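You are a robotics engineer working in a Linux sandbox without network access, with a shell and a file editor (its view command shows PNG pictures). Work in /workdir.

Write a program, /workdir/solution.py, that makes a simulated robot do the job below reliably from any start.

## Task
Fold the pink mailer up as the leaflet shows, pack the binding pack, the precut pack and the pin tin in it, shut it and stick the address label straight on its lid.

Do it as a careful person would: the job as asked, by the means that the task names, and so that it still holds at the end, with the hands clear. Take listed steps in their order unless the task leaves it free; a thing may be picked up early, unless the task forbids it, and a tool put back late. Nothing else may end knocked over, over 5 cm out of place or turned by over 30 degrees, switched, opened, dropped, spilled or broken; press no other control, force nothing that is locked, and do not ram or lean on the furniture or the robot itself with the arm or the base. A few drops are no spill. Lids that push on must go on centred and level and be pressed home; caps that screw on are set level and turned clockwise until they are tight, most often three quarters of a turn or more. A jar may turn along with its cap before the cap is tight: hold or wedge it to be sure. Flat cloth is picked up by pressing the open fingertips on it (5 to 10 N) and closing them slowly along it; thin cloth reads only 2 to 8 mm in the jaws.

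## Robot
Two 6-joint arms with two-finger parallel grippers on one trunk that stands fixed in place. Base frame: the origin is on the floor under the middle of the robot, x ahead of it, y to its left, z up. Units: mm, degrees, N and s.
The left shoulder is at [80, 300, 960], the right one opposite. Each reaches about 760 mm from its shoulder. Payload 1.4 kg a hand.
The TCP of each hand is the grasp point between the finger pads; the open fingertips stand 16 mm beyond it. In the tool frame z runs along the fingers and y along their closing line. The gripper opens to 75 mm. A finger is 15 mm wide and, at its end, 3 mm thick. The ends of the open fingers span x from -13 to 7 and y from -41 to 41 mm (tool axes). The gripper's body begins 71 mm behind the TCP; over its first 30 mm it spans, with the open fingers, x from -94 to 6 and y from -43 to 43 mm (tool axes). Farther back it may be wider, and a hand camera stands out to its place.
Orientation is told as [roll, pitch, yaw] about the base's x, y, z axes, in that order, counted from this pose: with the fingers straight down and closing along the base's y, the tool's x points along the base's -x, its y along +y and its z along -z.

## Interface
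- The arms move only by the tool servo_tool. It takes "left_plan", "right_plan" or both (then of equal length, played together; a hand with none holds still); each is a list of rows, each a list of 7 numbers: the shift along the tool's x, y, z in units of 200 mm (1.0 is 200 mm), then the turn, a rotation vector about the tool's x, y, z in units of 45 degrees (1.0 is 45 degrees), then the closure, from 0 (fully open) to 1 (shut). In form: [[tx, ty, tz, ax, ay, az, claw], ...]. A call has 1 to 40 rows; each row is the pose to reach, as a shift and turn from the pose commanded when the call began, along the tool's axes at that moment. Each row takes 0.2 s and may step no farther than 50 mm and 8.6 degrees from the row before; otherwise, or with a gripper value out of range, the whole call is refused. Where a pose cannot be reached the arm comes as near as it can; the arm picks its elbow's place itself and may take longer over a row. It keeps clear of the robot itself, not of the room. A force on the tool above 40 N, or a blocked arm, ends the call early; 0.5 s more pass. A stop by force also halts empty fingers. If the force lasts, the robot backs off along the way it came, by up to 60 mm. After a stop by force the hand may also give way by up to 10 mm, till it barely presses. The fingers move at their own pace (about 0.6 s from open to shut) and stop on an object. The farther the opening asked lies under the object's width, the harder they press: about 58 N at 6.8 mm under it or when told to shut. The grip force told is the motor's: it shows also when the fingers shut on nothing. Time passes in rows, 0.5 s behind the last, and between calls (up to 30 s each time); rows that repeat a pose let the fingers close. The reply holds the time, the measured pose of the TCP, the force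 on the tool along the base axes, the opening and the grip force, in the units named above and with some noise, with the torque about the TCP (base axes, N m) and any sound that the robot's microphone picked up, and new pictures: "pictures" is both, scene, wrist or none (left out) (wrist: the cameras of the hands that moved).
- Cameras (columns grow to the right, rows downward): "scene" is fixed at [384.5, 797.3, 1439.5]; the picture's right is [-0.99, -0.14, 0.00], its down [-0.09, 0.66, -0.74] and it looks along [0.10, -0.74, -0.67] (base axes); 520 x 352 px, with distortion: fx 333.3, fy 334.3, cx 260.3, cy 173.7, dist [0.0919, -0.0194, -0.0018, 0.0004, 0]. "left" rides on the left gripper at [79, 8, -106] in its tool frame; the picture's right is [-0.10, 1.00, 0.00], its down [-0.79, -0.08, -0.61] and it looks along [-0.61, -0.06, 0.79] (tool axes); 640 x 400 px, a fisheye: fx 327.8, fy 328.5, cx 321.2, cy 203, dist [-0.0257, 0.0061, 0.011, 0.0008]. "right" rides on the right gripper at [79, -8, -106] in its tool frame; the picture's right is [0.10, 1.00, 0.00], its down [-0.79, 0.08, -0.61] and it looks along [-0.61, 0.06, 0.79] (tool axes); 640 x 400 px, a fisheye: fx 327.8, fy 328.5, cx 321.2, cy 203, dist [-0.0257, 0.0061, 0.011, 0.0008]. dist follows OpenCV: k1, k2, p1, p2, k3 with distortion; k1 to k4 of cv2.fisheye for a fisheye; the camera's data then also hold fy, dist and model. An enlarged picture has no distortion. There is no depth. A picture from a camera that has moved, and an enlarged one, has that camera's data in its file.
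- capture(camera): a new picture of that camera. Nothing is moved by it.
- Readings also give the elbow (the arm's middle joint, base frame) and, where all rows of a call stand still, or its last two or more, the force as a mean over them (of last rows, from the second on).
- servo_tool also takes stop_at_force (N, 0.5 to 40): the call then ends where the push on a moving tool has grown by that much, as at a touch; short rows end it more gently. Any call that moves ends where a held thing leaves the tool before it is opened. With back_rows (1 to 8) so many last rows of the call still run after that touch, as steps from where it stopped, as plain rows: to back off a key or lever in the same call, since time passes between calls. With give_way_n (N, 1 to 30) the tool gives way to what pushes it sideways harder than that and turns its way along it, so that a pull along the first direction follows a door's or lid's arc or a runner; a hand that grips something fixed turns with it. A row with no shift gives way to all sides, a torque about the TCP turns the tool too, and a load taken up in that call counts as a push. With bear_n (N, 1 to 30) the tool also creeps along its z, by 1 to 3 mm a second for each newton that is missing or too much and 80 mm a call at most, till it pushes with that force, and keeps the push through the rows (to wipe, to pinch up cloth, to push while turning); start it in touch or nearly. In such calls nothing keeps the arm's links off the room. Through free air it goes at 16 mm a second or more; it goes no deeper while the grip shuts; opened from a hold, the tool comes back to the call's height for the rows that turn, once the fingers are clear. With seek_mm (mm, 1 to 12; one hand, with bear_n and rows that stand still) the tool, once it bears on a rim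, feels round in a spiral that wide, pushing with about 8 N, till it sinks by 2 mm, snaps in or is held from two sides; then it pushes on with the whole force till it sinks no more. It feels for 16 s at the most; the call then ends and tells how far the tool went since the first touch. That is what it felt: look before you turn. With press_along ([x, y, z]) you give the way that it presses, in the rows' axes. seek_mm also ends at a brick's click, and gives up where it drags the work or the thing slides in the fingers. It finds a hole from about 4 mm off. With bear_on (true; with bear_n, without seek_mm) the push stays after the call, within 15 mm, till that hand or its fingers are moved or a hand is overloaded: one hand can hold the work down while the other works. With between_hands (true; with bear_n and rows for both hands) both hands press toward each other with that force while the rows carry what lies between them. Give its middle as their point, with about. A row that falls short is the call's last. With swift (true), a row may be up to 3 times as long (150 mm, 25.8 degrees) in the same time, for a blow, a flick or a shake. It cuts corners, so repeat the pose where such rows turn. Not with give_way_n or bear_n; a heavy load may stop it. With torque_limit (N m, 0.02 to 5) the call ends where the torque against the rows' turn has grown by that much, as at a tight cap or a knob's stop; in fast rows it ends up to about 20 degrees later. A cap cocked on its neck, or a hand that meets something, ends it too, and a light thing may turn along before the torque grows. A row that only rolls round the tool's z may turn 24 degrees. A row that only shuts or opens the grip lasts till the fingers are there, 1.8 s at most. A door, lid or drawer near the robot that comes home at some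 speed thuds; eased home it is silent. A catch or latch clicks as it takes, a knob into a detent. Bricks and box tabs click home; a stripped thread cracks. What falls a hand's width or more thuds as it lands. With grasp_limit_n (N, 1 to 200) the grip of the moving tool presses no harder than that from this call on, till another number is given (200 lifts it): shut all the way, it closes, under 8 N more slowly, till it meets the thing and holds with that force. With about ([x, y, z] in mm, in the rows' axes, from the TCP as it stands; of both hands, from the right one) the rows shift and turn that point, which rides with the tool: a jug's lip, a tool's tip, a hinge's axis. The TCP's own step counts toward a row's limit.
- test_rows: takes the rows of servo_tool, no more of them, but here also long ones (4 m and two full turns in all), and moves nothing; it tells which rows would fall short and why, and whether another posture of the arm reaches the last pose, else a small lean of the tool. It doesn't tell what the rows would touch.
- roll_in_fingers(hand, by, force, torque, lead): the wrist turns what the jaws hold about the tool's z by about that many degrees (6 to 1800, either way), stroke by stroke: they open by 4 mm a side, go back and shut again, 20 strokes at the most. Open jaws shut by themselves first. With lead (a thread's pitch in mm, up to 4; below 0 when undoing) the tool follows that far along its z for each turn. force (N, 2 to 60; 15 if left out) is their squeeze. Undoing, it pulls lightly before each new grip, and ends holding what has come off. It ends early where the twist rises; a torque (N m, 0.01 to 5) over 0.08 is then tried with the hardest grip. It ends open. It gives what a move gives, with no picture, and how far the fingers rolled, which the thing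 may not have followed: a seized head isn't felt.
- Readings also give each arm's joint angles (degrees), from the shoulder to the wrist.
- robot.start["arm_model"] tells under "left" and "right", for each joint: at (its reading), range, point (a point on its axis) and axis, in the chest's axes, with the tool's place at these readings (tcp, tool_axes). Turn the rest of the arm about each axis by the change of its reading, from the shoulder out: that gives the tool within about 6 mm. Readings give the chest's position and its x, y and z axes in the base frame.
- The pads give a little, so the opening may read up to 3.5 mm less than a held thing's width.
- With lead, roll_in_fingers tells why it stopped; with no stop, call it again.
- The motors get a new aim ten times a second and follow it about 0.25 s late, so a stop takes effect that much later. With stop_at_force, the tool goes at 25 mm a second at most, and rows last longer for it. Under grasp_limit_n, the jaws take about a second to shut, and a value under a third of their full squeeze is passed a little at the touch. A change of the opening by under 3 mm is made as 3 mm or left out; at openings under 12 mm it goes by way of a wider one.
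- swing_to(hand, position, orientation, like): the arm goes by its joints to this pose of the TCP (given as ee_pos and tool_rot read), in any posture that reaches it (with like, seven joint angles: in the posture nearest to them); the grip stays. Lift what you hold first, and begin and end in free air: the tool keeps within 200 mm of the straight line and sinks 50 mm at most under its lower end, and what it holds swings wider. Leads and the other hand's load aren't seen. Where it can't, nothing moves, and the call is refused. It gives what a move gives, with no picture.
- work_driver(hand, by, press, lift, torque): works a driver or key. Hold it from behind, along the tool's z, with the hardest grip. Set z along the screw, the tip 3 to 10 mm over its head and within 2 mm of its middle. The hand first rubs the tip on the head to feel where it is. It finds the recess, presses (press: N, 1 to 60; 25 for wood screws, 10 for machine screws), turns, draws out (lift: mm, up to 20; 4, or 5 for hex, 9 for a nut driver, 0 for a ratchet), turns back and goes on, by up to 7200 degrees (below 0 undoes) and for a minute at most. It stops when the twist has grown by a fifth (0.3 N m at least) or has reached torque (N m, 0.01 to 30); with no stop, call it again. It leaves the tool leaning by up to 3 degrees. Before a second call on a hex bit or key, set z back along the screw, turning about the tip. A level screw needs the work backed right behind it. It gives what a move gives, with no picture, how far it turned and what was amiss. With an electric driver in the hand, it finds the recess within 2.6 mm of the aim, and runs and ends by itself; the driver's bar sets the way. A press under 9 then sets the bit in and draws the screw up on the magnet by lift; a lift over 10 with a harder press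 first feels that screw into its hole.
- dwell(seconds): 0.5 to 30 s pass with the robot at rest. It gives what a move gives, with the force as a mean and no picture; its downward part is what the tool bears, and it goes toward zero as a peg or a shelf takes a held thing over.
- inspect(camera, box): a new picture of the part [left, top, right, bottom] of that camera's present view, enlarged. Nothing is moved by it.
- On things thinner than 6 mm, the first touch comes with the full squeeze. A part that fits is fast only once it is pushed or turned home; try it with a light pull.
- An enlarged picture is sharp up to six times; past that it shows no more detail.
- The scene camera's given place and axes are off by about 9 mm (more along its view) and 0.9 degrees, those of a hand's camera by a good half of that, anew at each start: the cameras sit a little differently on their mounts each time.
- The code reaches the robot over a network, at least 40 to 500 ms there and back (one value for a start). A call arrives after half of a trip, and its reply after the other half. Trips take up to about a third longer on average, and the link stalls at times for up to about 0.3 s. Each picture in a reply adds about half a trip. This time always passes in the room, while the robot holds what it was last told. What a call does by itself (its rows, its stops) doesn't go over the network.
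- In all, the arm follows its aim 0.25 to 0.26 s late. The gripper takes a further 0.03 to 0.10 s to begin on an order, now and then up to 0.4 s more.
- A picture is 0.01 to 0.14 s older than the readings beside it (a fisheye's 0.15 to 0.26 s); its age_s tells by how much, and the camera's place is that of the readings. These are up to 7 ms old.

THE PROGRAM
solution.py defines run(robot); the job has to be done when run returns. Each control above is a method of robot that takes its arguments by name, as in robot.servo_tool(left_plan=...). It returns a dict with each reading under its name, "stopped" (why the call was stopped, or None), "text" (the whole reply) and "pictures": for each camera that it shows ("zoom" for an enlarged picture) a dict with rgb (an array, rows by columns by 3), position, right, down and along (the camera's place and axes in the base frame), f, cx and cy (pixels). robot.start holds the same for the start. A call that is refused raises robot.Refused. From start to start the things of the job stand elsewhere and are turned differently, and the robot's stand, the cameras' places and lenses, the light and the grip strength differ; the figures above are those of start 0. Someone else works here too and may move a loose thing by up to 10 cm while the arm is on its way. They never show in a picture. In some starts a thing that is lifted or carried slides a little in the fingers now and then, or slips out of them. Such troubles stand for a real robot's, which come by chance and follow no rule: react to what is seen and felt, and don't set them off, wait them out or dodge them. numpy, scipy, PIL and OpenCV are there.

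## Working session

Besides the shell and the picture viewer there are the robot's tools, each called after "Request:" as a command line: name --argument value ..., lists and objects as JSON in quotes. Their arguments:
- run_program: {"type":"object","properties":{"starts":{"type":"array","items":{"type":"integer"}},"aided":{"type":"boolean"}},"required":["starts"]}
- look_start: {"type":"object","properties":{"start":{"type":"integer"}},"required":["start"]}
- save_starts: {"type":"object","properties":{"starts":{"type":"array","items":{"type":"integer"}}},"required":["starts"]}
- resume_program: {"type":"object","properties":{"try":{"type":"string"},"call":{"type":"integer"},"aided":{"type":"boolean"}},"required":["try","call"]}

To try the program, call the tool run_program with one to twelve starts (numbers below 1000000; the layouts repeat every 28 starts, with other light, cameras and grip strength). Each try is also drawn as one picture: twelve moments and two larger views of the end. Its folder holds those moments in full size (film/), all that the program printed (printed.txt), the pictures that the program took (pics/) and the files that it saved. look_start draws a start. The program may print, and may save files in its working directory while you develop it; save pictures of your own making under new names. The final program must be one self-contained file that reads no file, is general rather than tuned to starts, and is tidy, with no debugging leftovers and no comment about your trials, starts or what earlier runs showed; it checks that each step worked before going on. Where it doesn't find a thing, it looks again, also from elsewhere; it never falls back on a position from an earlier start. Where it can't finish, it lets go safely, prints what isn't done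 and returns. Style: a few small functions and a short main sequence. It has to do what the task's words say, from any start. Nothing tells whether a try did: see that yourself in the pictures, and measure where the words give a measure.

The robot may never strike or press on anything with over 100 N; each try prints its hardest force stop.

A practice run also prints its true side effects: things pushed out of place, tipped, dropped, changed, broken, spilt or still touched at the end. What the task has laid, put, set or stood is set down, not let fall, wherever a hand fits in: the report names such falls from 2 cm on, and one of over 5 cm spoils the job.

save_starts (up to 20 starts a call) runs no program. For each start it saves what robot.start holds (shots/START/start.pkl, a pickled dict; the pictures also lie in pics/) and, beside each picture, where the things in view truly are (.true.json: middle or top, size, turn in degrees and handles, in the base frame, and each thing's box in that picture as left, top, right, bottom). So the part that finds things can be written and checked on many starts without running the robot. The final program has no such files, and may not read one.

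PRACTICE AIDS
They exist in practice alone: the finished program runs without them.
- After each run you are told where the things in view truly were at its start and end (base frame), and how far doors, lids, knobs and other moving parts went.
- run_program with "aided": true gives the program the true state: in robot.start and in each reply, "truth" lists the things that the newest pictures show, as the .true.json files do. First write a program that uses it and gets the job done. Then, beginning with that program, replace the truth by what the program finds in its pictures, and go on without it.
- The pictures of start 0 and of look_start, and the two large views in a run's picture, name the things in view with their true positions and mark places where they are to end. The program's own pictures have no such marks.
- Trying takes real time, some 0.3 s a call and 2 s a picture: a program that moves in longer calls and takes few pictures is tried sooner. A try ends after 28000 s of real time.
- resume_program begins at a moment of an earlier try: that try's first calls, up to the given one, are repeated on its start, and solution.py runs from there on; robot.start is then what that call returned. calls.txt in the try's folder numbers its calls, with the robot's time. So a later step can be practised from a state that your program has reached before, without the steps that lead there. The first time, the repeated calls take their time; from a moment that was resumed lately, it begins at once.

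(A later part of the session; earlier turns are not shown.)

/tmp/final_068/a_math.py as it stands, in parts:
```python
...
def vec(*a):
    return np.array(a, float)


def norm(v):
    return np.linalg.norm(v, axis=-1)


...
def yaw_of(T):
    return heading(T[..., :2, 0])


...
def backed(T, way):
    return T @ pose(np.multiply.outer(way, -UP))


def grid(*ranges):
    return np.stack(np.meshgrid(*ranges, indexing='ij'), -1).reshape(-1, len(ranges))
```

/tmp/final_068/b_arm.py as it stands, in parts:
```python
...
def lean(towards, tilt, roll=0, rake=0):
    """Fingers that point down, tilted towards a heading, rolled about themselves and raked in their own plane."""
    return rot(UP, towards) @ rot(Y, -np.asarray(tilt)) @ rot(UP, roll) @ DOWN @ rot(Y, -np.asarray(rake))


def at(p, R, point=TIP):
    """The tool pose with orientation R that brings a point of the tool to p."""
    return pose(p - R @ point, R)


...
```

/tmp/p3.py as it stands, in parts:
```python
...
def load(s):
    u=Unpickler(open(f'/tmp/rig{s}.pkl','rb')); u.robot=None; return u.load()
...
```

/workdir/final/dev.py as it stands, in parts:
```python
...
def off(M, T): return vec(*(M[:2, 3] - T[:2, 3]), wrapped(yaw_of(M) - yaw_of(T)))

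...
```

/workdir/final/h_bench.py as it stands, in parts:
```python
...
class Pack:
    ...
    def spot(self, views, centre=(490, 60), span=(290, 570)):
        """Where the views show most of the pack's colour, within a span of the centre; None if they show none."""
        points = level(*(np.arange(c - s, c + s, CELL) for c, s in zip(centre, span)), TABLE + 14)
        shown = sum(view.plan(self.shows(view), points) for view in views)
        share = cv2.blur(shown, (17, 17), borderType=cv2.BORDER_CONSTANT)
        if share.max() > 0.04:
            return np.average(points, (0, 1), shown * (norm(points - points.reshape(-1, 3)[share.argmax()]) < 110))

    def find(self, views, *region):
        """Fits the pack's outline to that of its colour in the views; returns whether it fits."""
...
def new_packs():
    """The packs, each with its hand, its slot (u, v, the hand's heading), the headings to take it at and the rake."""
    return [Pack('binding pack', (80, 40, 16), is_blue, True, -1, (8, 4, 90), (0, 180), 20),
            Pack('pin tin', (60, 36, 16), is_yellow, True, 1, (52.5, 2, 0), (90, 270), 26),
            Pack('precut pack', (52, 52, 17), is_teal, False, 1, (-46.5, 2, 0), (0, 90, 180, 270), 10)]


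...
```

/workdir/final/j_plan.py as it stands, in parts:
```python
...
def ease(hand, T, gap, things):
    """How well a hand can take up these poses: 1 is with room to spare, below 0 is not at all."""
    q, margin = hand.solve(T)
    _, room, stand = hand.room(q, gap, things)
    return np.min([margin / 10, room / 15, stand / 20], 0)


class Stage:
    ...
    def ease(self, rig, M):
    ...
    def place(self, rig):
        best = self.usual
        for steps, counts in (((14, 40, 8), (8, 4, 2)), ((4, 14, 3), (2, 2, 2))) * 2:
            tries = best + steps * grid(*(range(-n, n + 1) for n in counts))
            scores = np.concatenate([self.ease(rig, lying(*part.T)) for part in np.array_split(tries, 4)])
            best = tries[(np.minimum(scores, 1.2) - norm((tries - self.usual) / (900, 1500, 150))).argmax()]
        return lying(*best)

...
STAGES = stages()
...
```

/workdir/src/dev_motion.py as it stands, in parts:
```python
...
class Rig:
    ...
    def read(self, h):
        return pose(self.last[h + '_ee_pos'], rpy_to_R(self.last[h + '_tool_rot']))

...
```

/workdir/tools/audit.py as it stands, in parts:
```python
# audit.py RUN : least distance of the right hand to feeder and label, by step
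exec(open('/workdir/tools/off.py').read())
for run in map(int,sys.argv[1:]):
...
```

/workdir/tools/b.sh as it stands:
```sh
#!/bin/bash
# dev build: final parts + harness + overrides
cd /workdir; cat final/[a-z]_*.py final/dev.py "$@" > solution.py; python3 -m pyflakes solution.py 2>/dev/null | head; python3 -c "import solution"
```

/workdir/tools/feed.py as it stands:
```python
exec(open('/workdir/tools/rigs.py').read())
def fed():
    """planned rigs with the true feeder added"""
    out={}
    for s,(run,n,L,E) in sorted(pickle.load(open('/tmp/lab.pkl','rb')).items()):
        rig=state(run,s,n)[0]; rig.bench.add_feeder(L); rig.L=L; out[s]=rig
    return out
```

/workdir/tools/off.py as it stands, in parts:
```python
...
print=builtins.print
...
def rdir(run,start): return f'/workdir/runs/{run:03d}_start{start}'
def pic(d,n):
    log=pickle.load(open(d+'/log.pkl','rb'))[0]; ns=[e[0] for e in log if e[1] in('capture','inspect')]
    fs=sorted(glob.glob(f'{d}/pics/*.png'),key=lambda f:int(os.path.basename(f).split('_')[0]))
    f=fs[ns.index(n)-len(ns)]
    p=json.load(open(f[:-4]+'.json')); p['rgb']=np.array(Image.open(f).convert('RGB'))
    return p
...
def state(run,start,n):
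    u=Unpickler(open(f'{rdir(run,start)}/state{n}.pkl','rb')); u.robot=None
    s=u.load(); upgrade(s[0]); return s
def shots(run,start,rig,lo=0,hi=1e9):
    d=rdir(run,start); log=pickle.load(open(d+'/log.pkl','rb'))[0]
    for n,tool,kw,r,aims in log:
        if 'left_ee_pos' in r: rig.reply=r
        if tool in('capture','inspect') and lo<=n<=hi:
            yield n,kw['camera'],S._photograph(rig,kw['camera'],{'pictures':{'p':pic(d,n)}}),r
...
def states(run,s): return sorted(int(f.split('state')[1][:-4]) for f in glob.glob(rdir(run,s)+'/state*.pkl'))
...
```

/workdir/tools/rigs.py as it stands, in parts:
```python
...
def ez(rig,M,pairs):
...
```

```bash
cd /workdir && cat tools/truths.py; cat > /tmp/e6.py <<'EOF'
exec(open('/workdir/tools/off.py').read())
from multiprocessing import Pool
def one(a):
    run,s=a
    st=states(run,s); rig=state(run,s,st[0])[0]
    log=pickle.load(open(rdir(run,s)+'/log.pkl','rb'))[0]
    tr={}
    for e in log:
        if e[0]<=st[1]:
            for t in e[3].get('truth') or []: tr[t['name']]=t
    vs=[(n,v) for n,cam,v,r in shots(run,s,rig,st[0]+1,st[1])][:7]
    out=[]
    for pack in new_packs():
        t=tr[pack.name]; c=vec(*t['centre'][:2])
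        ok=pack.find([v for n,v in vs])
        o=f"{pack.name[:3]} all:{'%.0f'%norm(pack.T[:2,3]-c) if ok else 'NO'} "
        for n,v in vs:
            pack.T=None; sp=pack.spot([v])
            if sp is None: o+='- '; continue
            ok=pack.find([v])
            o+=(f"{norm(pack.T[:2,3]-c):.0f} " if ok else f"s{norm(sp[:2]-c):.0f} ")
        out.append(o)
    return f'{s:2d} '+' | '.join(out)
jobs=[(71,s) for s in (0,3,7,8,11,9,26,18,21,22,24,27)]+[(70,s) for s in (5,10,12,15,17)]+[(68,s) for s in (1,14,20,23,16,4,19,6,2,25,13)]
with Pool(2) as p:
    for o in p.imap(one,jobs): print(o)
EOF
time python3 /tmp/e6.py
```

```text
import pickle,json,glob
def truth(s):
    P={}
    for f in glob.glob(f'/workdir/shots/{s}/pics/*.true.json'):
        d=json.load(open(f))
        for t in (d if isinstance(d,list) else next(v for v in d.values() if isinstance(v,list) and v and isinstance(v[0],dict))): P[t['name']]=t
    return P
 0 bin all:18 16 16 s49 14 21 21 18  | pin all:15 13 17 17 15 10 - -  | pre all:13 10 12 s32 14 - - - 
 3 bin all:12 11 s49 - - 12 13 12  | pin all:9 9 9 8 11 6 - 9  | pre all:7 7 7 7 s21 - - - 
 7 bin all:10 8 s45 s44 - 9 8 9  | pin all:15 12 16 15 15 17 - 16  | pre all:17 15 18 16 17 20 - - 
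 8 bin all:4 6 2 - 3 6 5 4  | pin all:12 12 11 11 13 17 - -  | pre all:11 11 10 9 11 16 - 12 
11 bin all:10 8 9 - 8 14 s19 12  | pin all:9 9 7 9 s24 19 - -  | pre all:9 8 8 s22 11 - - - 
 9 bin all:15 14 14 15 - 17 16 15  | pin all:26 24 25 s31 27 - - -  | pre all:22 22 - 22 21 - - - 
26 bin all:11 11 - 15 - 11 10 11  | pin all:7 6 6 7 5 12 - 10  | pre all:6 6 5 6 s30 - 10 - 
18 bin all:18 18 18 - 19 18 19 18  | pin all:9 11 10 10 8 8 s13 s32  | pre all:9 10 11 10 9 - 9 - 
21 bin all:24 23 25 - 24 23 23 25  | pin all:17 18 17 17 16 - - -  | pre all:17 19 17 s18 16 - - - 
22 bin all:16 16 - - - 15 16 15  | pin all:14 11 15 13 - s25 s24 -  | pre all:23 23 24 23 25 19 - 28 
24 bin all:10 10 s56 - - 10 9 s43  | pin all:1 5 - - 1 1 s20 2  | pre all:3 5 2 4 3 s16 4 - 
27 bin all:17 16 - - - 17 s16 18  | pin all:24 23 26 24 24 24 - 22  | pre all:25 24 28 27 26 26 - 24 
 5 bin all:7 8 - - - 7 - -  | pin all:10 13 - s24 - 10 - 10  | pre all:13 12 13 15 15 11 - 11 
10 bin all:8 10 - s33 - 6 7 8  | pin all:8 8 7 7 10 5 9 s20  | pre all:6 - 4 5 7 s27 9 - 
12 bin all:15 13 s30 - - 17 14 18  | pin all:12 11 13 13 14 s19 - -  | pre all:9 8 9 10 s29 - - - 
15 bin all:15 13 20 - s25 16 15 16  | pin all:12 11 12 11 15 14 - 14  | pre all:8 8 7 5 10 11 - s13 
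17 bin all:15 17 16 - 13 17 15 15  | pin all:13 12 13 13 12 18 - -  | pre all:14 14 14 13 13 22 - 16 
 1 bin all:3 2 - 6 - 5 2 3  | pin all:3 2 2 1 3 9 - 8  | pre all:3 3 2 2 4 9 - 5 
14 bin all:17 13 19 20 s25 18 17 18  | pin all:15 17 13 14 - s7 - -  | pre all:10 11 10 11 8 - 13 - 
20 bin all:15 16 - 12 - 15 14 17  | pin all:15 15 16 16 14 13 - 14  | pre all:12 14 13 14 12 10 s27 - 
23 bin all:8 8 s1018 - - 9 9 s26  | pin all:15 15 17 - s22 14 11 13  | pre all:16 14 16 15 16 s33 16 - 
16 bin all:6 7 - - - 6 6 6  | pin all:6 4 6 3 8 8 - 6  | pre all:4 4 4 2 6 - s4 - 
 4 bin all:5 4 11 - - 5 5 5  | pin all:10 12 11 12 11 3 - 8  | pre all:7 9 s13 9 7 5 - 7 
19 bin all:15 17 16 - s27 14 15 15  | pin all:6 9 6 7 6 4 - s13  | pre all:7 7 6 s19 s20 - - - 
 6 bin all:20 19 22 - 20 19 20 21  | pin all:10 8 10 9 12 10 - 10  | pre all:13 13 s4 13 15 13 s31 13 
 2 bin all:6 4 7 - - 6 6 9  | pin all:5 4 7 5 s22 s13 - -  | pre all:9 7 11 7 10 12 - - 
25 bin all:8 8 6 - 8 8 s20 9  | pin all:10 7 9 8 9 19 - 13  | pre all:6 6 s17 4 7 17 - - 
13 bin all:6 9 7 8 6 4 4 5  | pin all:11 12 - s18 13 s23 - -  | pre all:8 10 7 9 10 14 - - 
real	0m28.520s
user	0m53.986s
sys	0m0.806s
```

```bash
cd /workdir && cat > /tmp/e7.py <<'EOF'
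exec(open('/workdir/tools/off.py').read())
for s,lo,hi in ((11,168,200),(27,590,640)):
    st=[n for n in states(71,s) if n<=lo][-1]
    rig=state(71,s,st)[0]; pack=rig.packs[0]
    log=pickle.load(open(rdir(71,s)+'/log.pkl','rb'))[0]
    for n,cam,v,r in shots(71,s,rig,lo,hi):
        t=[t for e in log if e[0]<=n for t in e[3].get('truth') or [] if t['name']==pack.name][-1]
        sp=pack.spot([v]); ok=pack.find([v])
        print(s,n,cam,t['centre'],sp,ok,pack.T[:2,3] if ok else '')
        if sp is not None and not ok:
            poses, things = backed(at(sp, lean(*grid(range(0, 360, 30), (0, 15, 30)).T)), 140), rig.things()
            print('   ease',np.array([ease(hand, poses, 75, things) for hand in rig.hands]).max(1))
EOF
python3 /tmp/e7.py
cat > /tmp/e5.py <<'EOF'
exec(open('/workdir/tools/feed.py').read())
from multiprocessing import Pool
R=fed()
for s in (0,3,7,8,11,9,26,18,21,22,24,27): R[s]=state(71,s,states(71,s)[1])[0]
def one(s):
    rig=R[s]; o=f'{s:2d} '
    for k in ('packing','shutting'):
        st=STAGES[k]; M=st.place(rig); o+=f"{np.int32([*M[:2,3],yaw_of(M)]).tolist()} {st.ease(rig,M):.1f}  "
        if k=='packing': P=M
    return o+f'stay {st.ease(rig,P):.1f} '+ez(rig,M,st.pairs[:6])
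with Pool(2) as p:
    for o in p.map(one,sorted(R)): print(o[:220])
EOF
python3 /tmp/e5.py
```

```text
11 169 right [693.0, -351.0, 748.0] [ 666.43 -342.09  754.  ] True [ 685.7  -342.11]
11 170 scene [693.0, -351.0, 748.0] [ 684.78 -349.47  754.  ] False 
   ease [-11.74   1.65]
11 174 left [693.0, -351.0, 748.0] None False 
11 178 left [693.0, -351.0, 748.0] None False 
11 183 left [693.0, -351.0, 748.0] None False 
11 189 right [693.0, -351.0, 748.0] [ 669.28 -341.46  754.  ] True [ 681.2  -341.48]
11 193 right [693.0, -351.0, 748.0] [ 671.73 -343.2   754.  ] True [ 680.89 -342.03]
11 198 right [693.0, -351.0, 748.0] [ 672.79 -343.51  754.  ] True [ 681.87 -345.16]
27 593 left [507.0, -419.0, 748.0] None False 
27 598 left [507.0, -419.0, 748.0] None False 
27 604 right [507.0, -419.0, 748.0] [ 482.83 -456.51  754.  ] False 
   ease [-9.75  5.71]
27 608 right [507.0, -419.0, 748.0] [ 496.03 -406.23  754.  ] False 
   ease [-7.97  5.81]
27 613 right [507.0, -419.0, 748.0] None False 
27 624 scene [507.0, -419.0, 748.0] [ 491.21 -390.66  754.  ] False 
   ease [-7.21  5.67]
27 625 scene [507.0, -419.0, 748.0] [ 489.11 -387.83  754.  ] False 
   ease [-7.04  5.61]
27 628 scene [507.0, -419.0, 748.0] None False 
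27 630 right [507.0, -419.0, 748.0] None False 
27 631 scene [507.0, -419.0, 748.0] None False 
27 635 left [507.0, -419.0, 748.0] [ 503.45 -393.36  754.  ] False 
   ease [-7.64  5.97]
27 639 left [507.0, -419.0, 748.0] None False 
 0 [389, 0, -80] 1.0  [419, -80, -80] 0.9  stay -0.5 l31/99 r36/99 g98 | l22/99 r36/99 g168 | l36/99 r36/99 g183 | l37/99 r36/99 g150 | l36/99 r36/99 g82 | l62/99 r24/99 g84
 1 [425, 0, -77] 1.1  [427, -66, -77] 1.2  stay 0.5 l32/99 r38/99 g98 | l22/99 r38/99 g167 | l36/99 r38/99 g183 | l35/99 r38/99 g150 | l34/99 r38/99 g82 | l59/99 r19/99 g89
 2 [385, 0, -80] 1.2  [431, -52, -74] 1.2  stay -0.8 l32/99 r39/99 g94 | l23/99 r39/99 g166 | l36/99 r39/99 g181 | l32/99 r39/99 g147 | l32/99 r39/99 g78 | l56/99 r13/99 g85
 3 [381, 42, -74] 1.0  [427, -52, -77] 1.3  stay -0.0 l27/99 r37/99 g98 | l18/99 r37/99 g168 | l31/99 r37/99 g183 | l37/99 r37/99 g150 | l35/99 r37/99 g82 | l57/99 r15/99 g92
 4 [399, 14, -77] 1.1  [431, -52, -77] 1.2  stay 0.1 l29/99 r38/99 g98 | l19/99 r38/99 g168 | l33/99 r38/99 g183 | l38/99 r38/99 g150 | l36/99 r38/99 g82 | l58/99 r13/99 g92
 5 [443, -28, -80] 1.0  [445, -78, -78] 1.3  stay 0.6 l30/99 r35/99 g98 | l21/99 r35/99 g168 | l35/99 r35/99 g183 | l41/99 r35/99 g150 | l42/99 r35/99 g82 | l67/99 r13/99 g91
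 6 [385, 42, -74] 0.9  [427, -52, -77] 1.2  stay 0.0 l26/99 r37/99 g98 | l17/99 r37/99 g168 | l30/99 r37/99 g183 | l36/99 r37/99 g150 | l35/99 r37/99 g82 | l57/99 r15/99 g91
 7 [405, 0, -80] 1.0  [431, -66, -77] 1.2  stay -0.2 l29/99 r38/99 g97 | l20/99 r38/99 g167 | l34/99 r38/99 g183 | l32/99 r38/99 g150 | l31/99 r38/99 g80 | l59/99 r16/99 g89
 8 [425, -26, -77] 1.1  [427, -66, -77] 1.2  stay 0.8 l32/99 r38/99 g98 | l23/99 r38/99 g167 | l37/99 r38/99 g183 | l37/99 r38/99 g150 | l37/99 r38/99 g82 | l59/99 r19/99 g90
 9 [355, -26, -85] 1.1  [425, -54, -77] 1.2  stay -1.6 l29/99 r37/99 g92 | l20/99 r37/99 g165 | l33/99 r37/99 g180 | l30/99 r37/99 g145 | l29/99 r37/99 g73 | l58/99 r16/99 g89
10 [373, 68, -69] 1.1  [427, -52, -77] 1.3  stay -0.0 l27/99 r36/99 g98 | l18/99 r36/99 g168 | l31/99 r36/99 g183 | l37/99 r36/99 g150 | l35/99 r36/99 g82 | l57/99 r15/99 g91
11 [423, -40, -77] 1.2  [425, -40, -77] 1.2  stay 1.2 l29/99 r37/99 g94 | l20/99 r37/99 g163 | l33/99 r37/99 g179 | l35/99 r37/99 g146 | l32/99 r37/99 g77 | l55/99 r13/99 g92
12 [387, -26, -82] 1.2  [425, -40, -77] 1.3  stay -0.1 l29/99 r36/99 g98 | l20/99 r36/99 g162 | l33/99 r36/99 g177 | l36/99 r36/99 g146 | l34/99 r36/99 g82 | l57/99 r13/99 g81
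13 [395, 14, -77] 1.1  [427, -38, -77] 1.2  stay 0.2 l28/99 r35/99 g98 | l19/99 r35/99 g167 | l31/99 r35/99 g183 | l37/99 r35/99 g150 | l37/99 r35/99 g82 | l56/99 r13/99 g93
14 [397, -54, -82] 0.9  [429, -40, -77] 1.2  stay 0.3 l27/99 r37/99 g95 | l18/99 r37/99 g167 | l31/99 r37/99 g183 | l37/99 r37/99 g150 | l34/99 r37/99 g79 | l57/99 r13/99 g93
15 [425, -12, -80] 0.9  [431, -52, -77] 1.3  stay 0.5 l28/99 r36/99 g98 | l18/99 r36/99 g168 | l32/99 r36/99 g183 | l37/99 r36/99 g150 | l35/99 r36/99 g82 | l58/99 r13/99 g92
16 [389, 0, -80] 1.1  [427, -52, -77] 1.3  stay -0.2 l29/99 r36/99 g98 | l19/99 r36/99 g168 | l33/99 r36/99 g183 | l36/99 r36/99 g150 | l34/99 r36/99 g82 | l57/99 r15/99 g92
17 [431, 14, -77] 0.8  [443, -66, -77] 1.2  stay 0.1 l27/99 r39/99 g98 | l18/99 r39/99 g168 | l32/99 r39/99 g183 | l36/99 r39/99 g150 | l35/99 r39/99 g82 | l63/99 r13/99 g91
18 [381, 0, -80] 1.0  [427, -52, -74] 1.2  stay -0.8 l31/99 r39/99 g96 | l21/99 r39/99 g166 | l34/99 r39/99 g183 | l33/99 r39/99 g150 | l32/99 r39/99 g79 | l55/91 r15/99 g89
19 [411, -12, -80] 1.1  [427, -52, -77] 1.2  stay 0.2 l30/99 r37/99 g96 | l20/99 r37/99 g168 | l34/99 r37/99 g183 | l38/99 r37/99 g149 | l37/99 r37/99 g80 | l58/97 r15/99 g91
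20 [369, 38, -75] 1.0  [423, -52, -74] 1.2  stay -0.5 l29/99 r39/99 g92 | l19/99 r39/99 g156 | l32/99 r39/99 g181 | l28/99 r39/99 g149 | l28/99 r39/99 g76 | l53/89 r15/99 g89
21 [393, 42, -74] 1.2  [427, -52, -74] 1.2  stay -0.1 l32/99 r39/99 g84 | l22/99 r39/99 g156 | l34/99 r39/99 g179 | l30/99 r39/99 g142 | l29/99 r39/99 g69 | l55/92 r14/99 g88
22 [381, 0, -80] 1.0  [435, -66, -77] 1.2  stay -0.7 l29/99 r38/99 g98 | l20/99 r38/99 g168 | l34/99 r38/99 g183 | l38/99 r38/99 g150 | l38/99 r38/99 g82 | l61/99 r15/99 g91
23 [383, 14, -77] 1.0  [427, -52, -77] 1.2  stay -0.1 l28/99 r37/99 g98 | l19/99 r37/99 g168 | l32/99 r37/99 g183 | l38/99 r37/99 g150 | l38/99 r37/99 g82 | l57/99 r16/99 g91
24 [397, 14, -77] 1.2  [425, -40, -77] 1.2  stay 0.3 l28/99 r37/99 g94 | l19/99 r37/99 g165 | l32/99 r37/99 g180 | l37/99 r37/99 g146 | l35/99 r37/99 g77 | l55/99 r14/99 g93
25 [429, 14, -77] 0.7  [431, -52, -77] 1.3  stay 0.1 l25/99 r36/99 g98 | l16/99 r36/99 g168 | l29/99 r36/99 g183 | l35/99 r36/99 g150 | l34/99 r36/99 g82 | l58/99 r14/99 g92
26 [371, -12, -82] 1.0  [419, -54, -64] 1.2  stay -0.7 l35/99 r28/99 g95 | l31/99 r28/99 g166 | l18/94 r28/99 g183 | l19/98 r28/99 g150 | l23/99 r28/99 g79 | l47/71 r13/99 g80
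27 [425, -26, -77] 0.7  [435, -66, -77] 1.2  stay 0.7 l28/99 r38/99 g98 | l19/99 r38/99 g168 | l33/99 r38/99 g183 | l38/99 r38/99 g150 | l38/99 r38/99 g82 | l60/99 r16/99 g91
```

```bash
cd /workdir && : > exp/f0.py && tools/b.sh exp/f0.py
```

```text
(no output)
```

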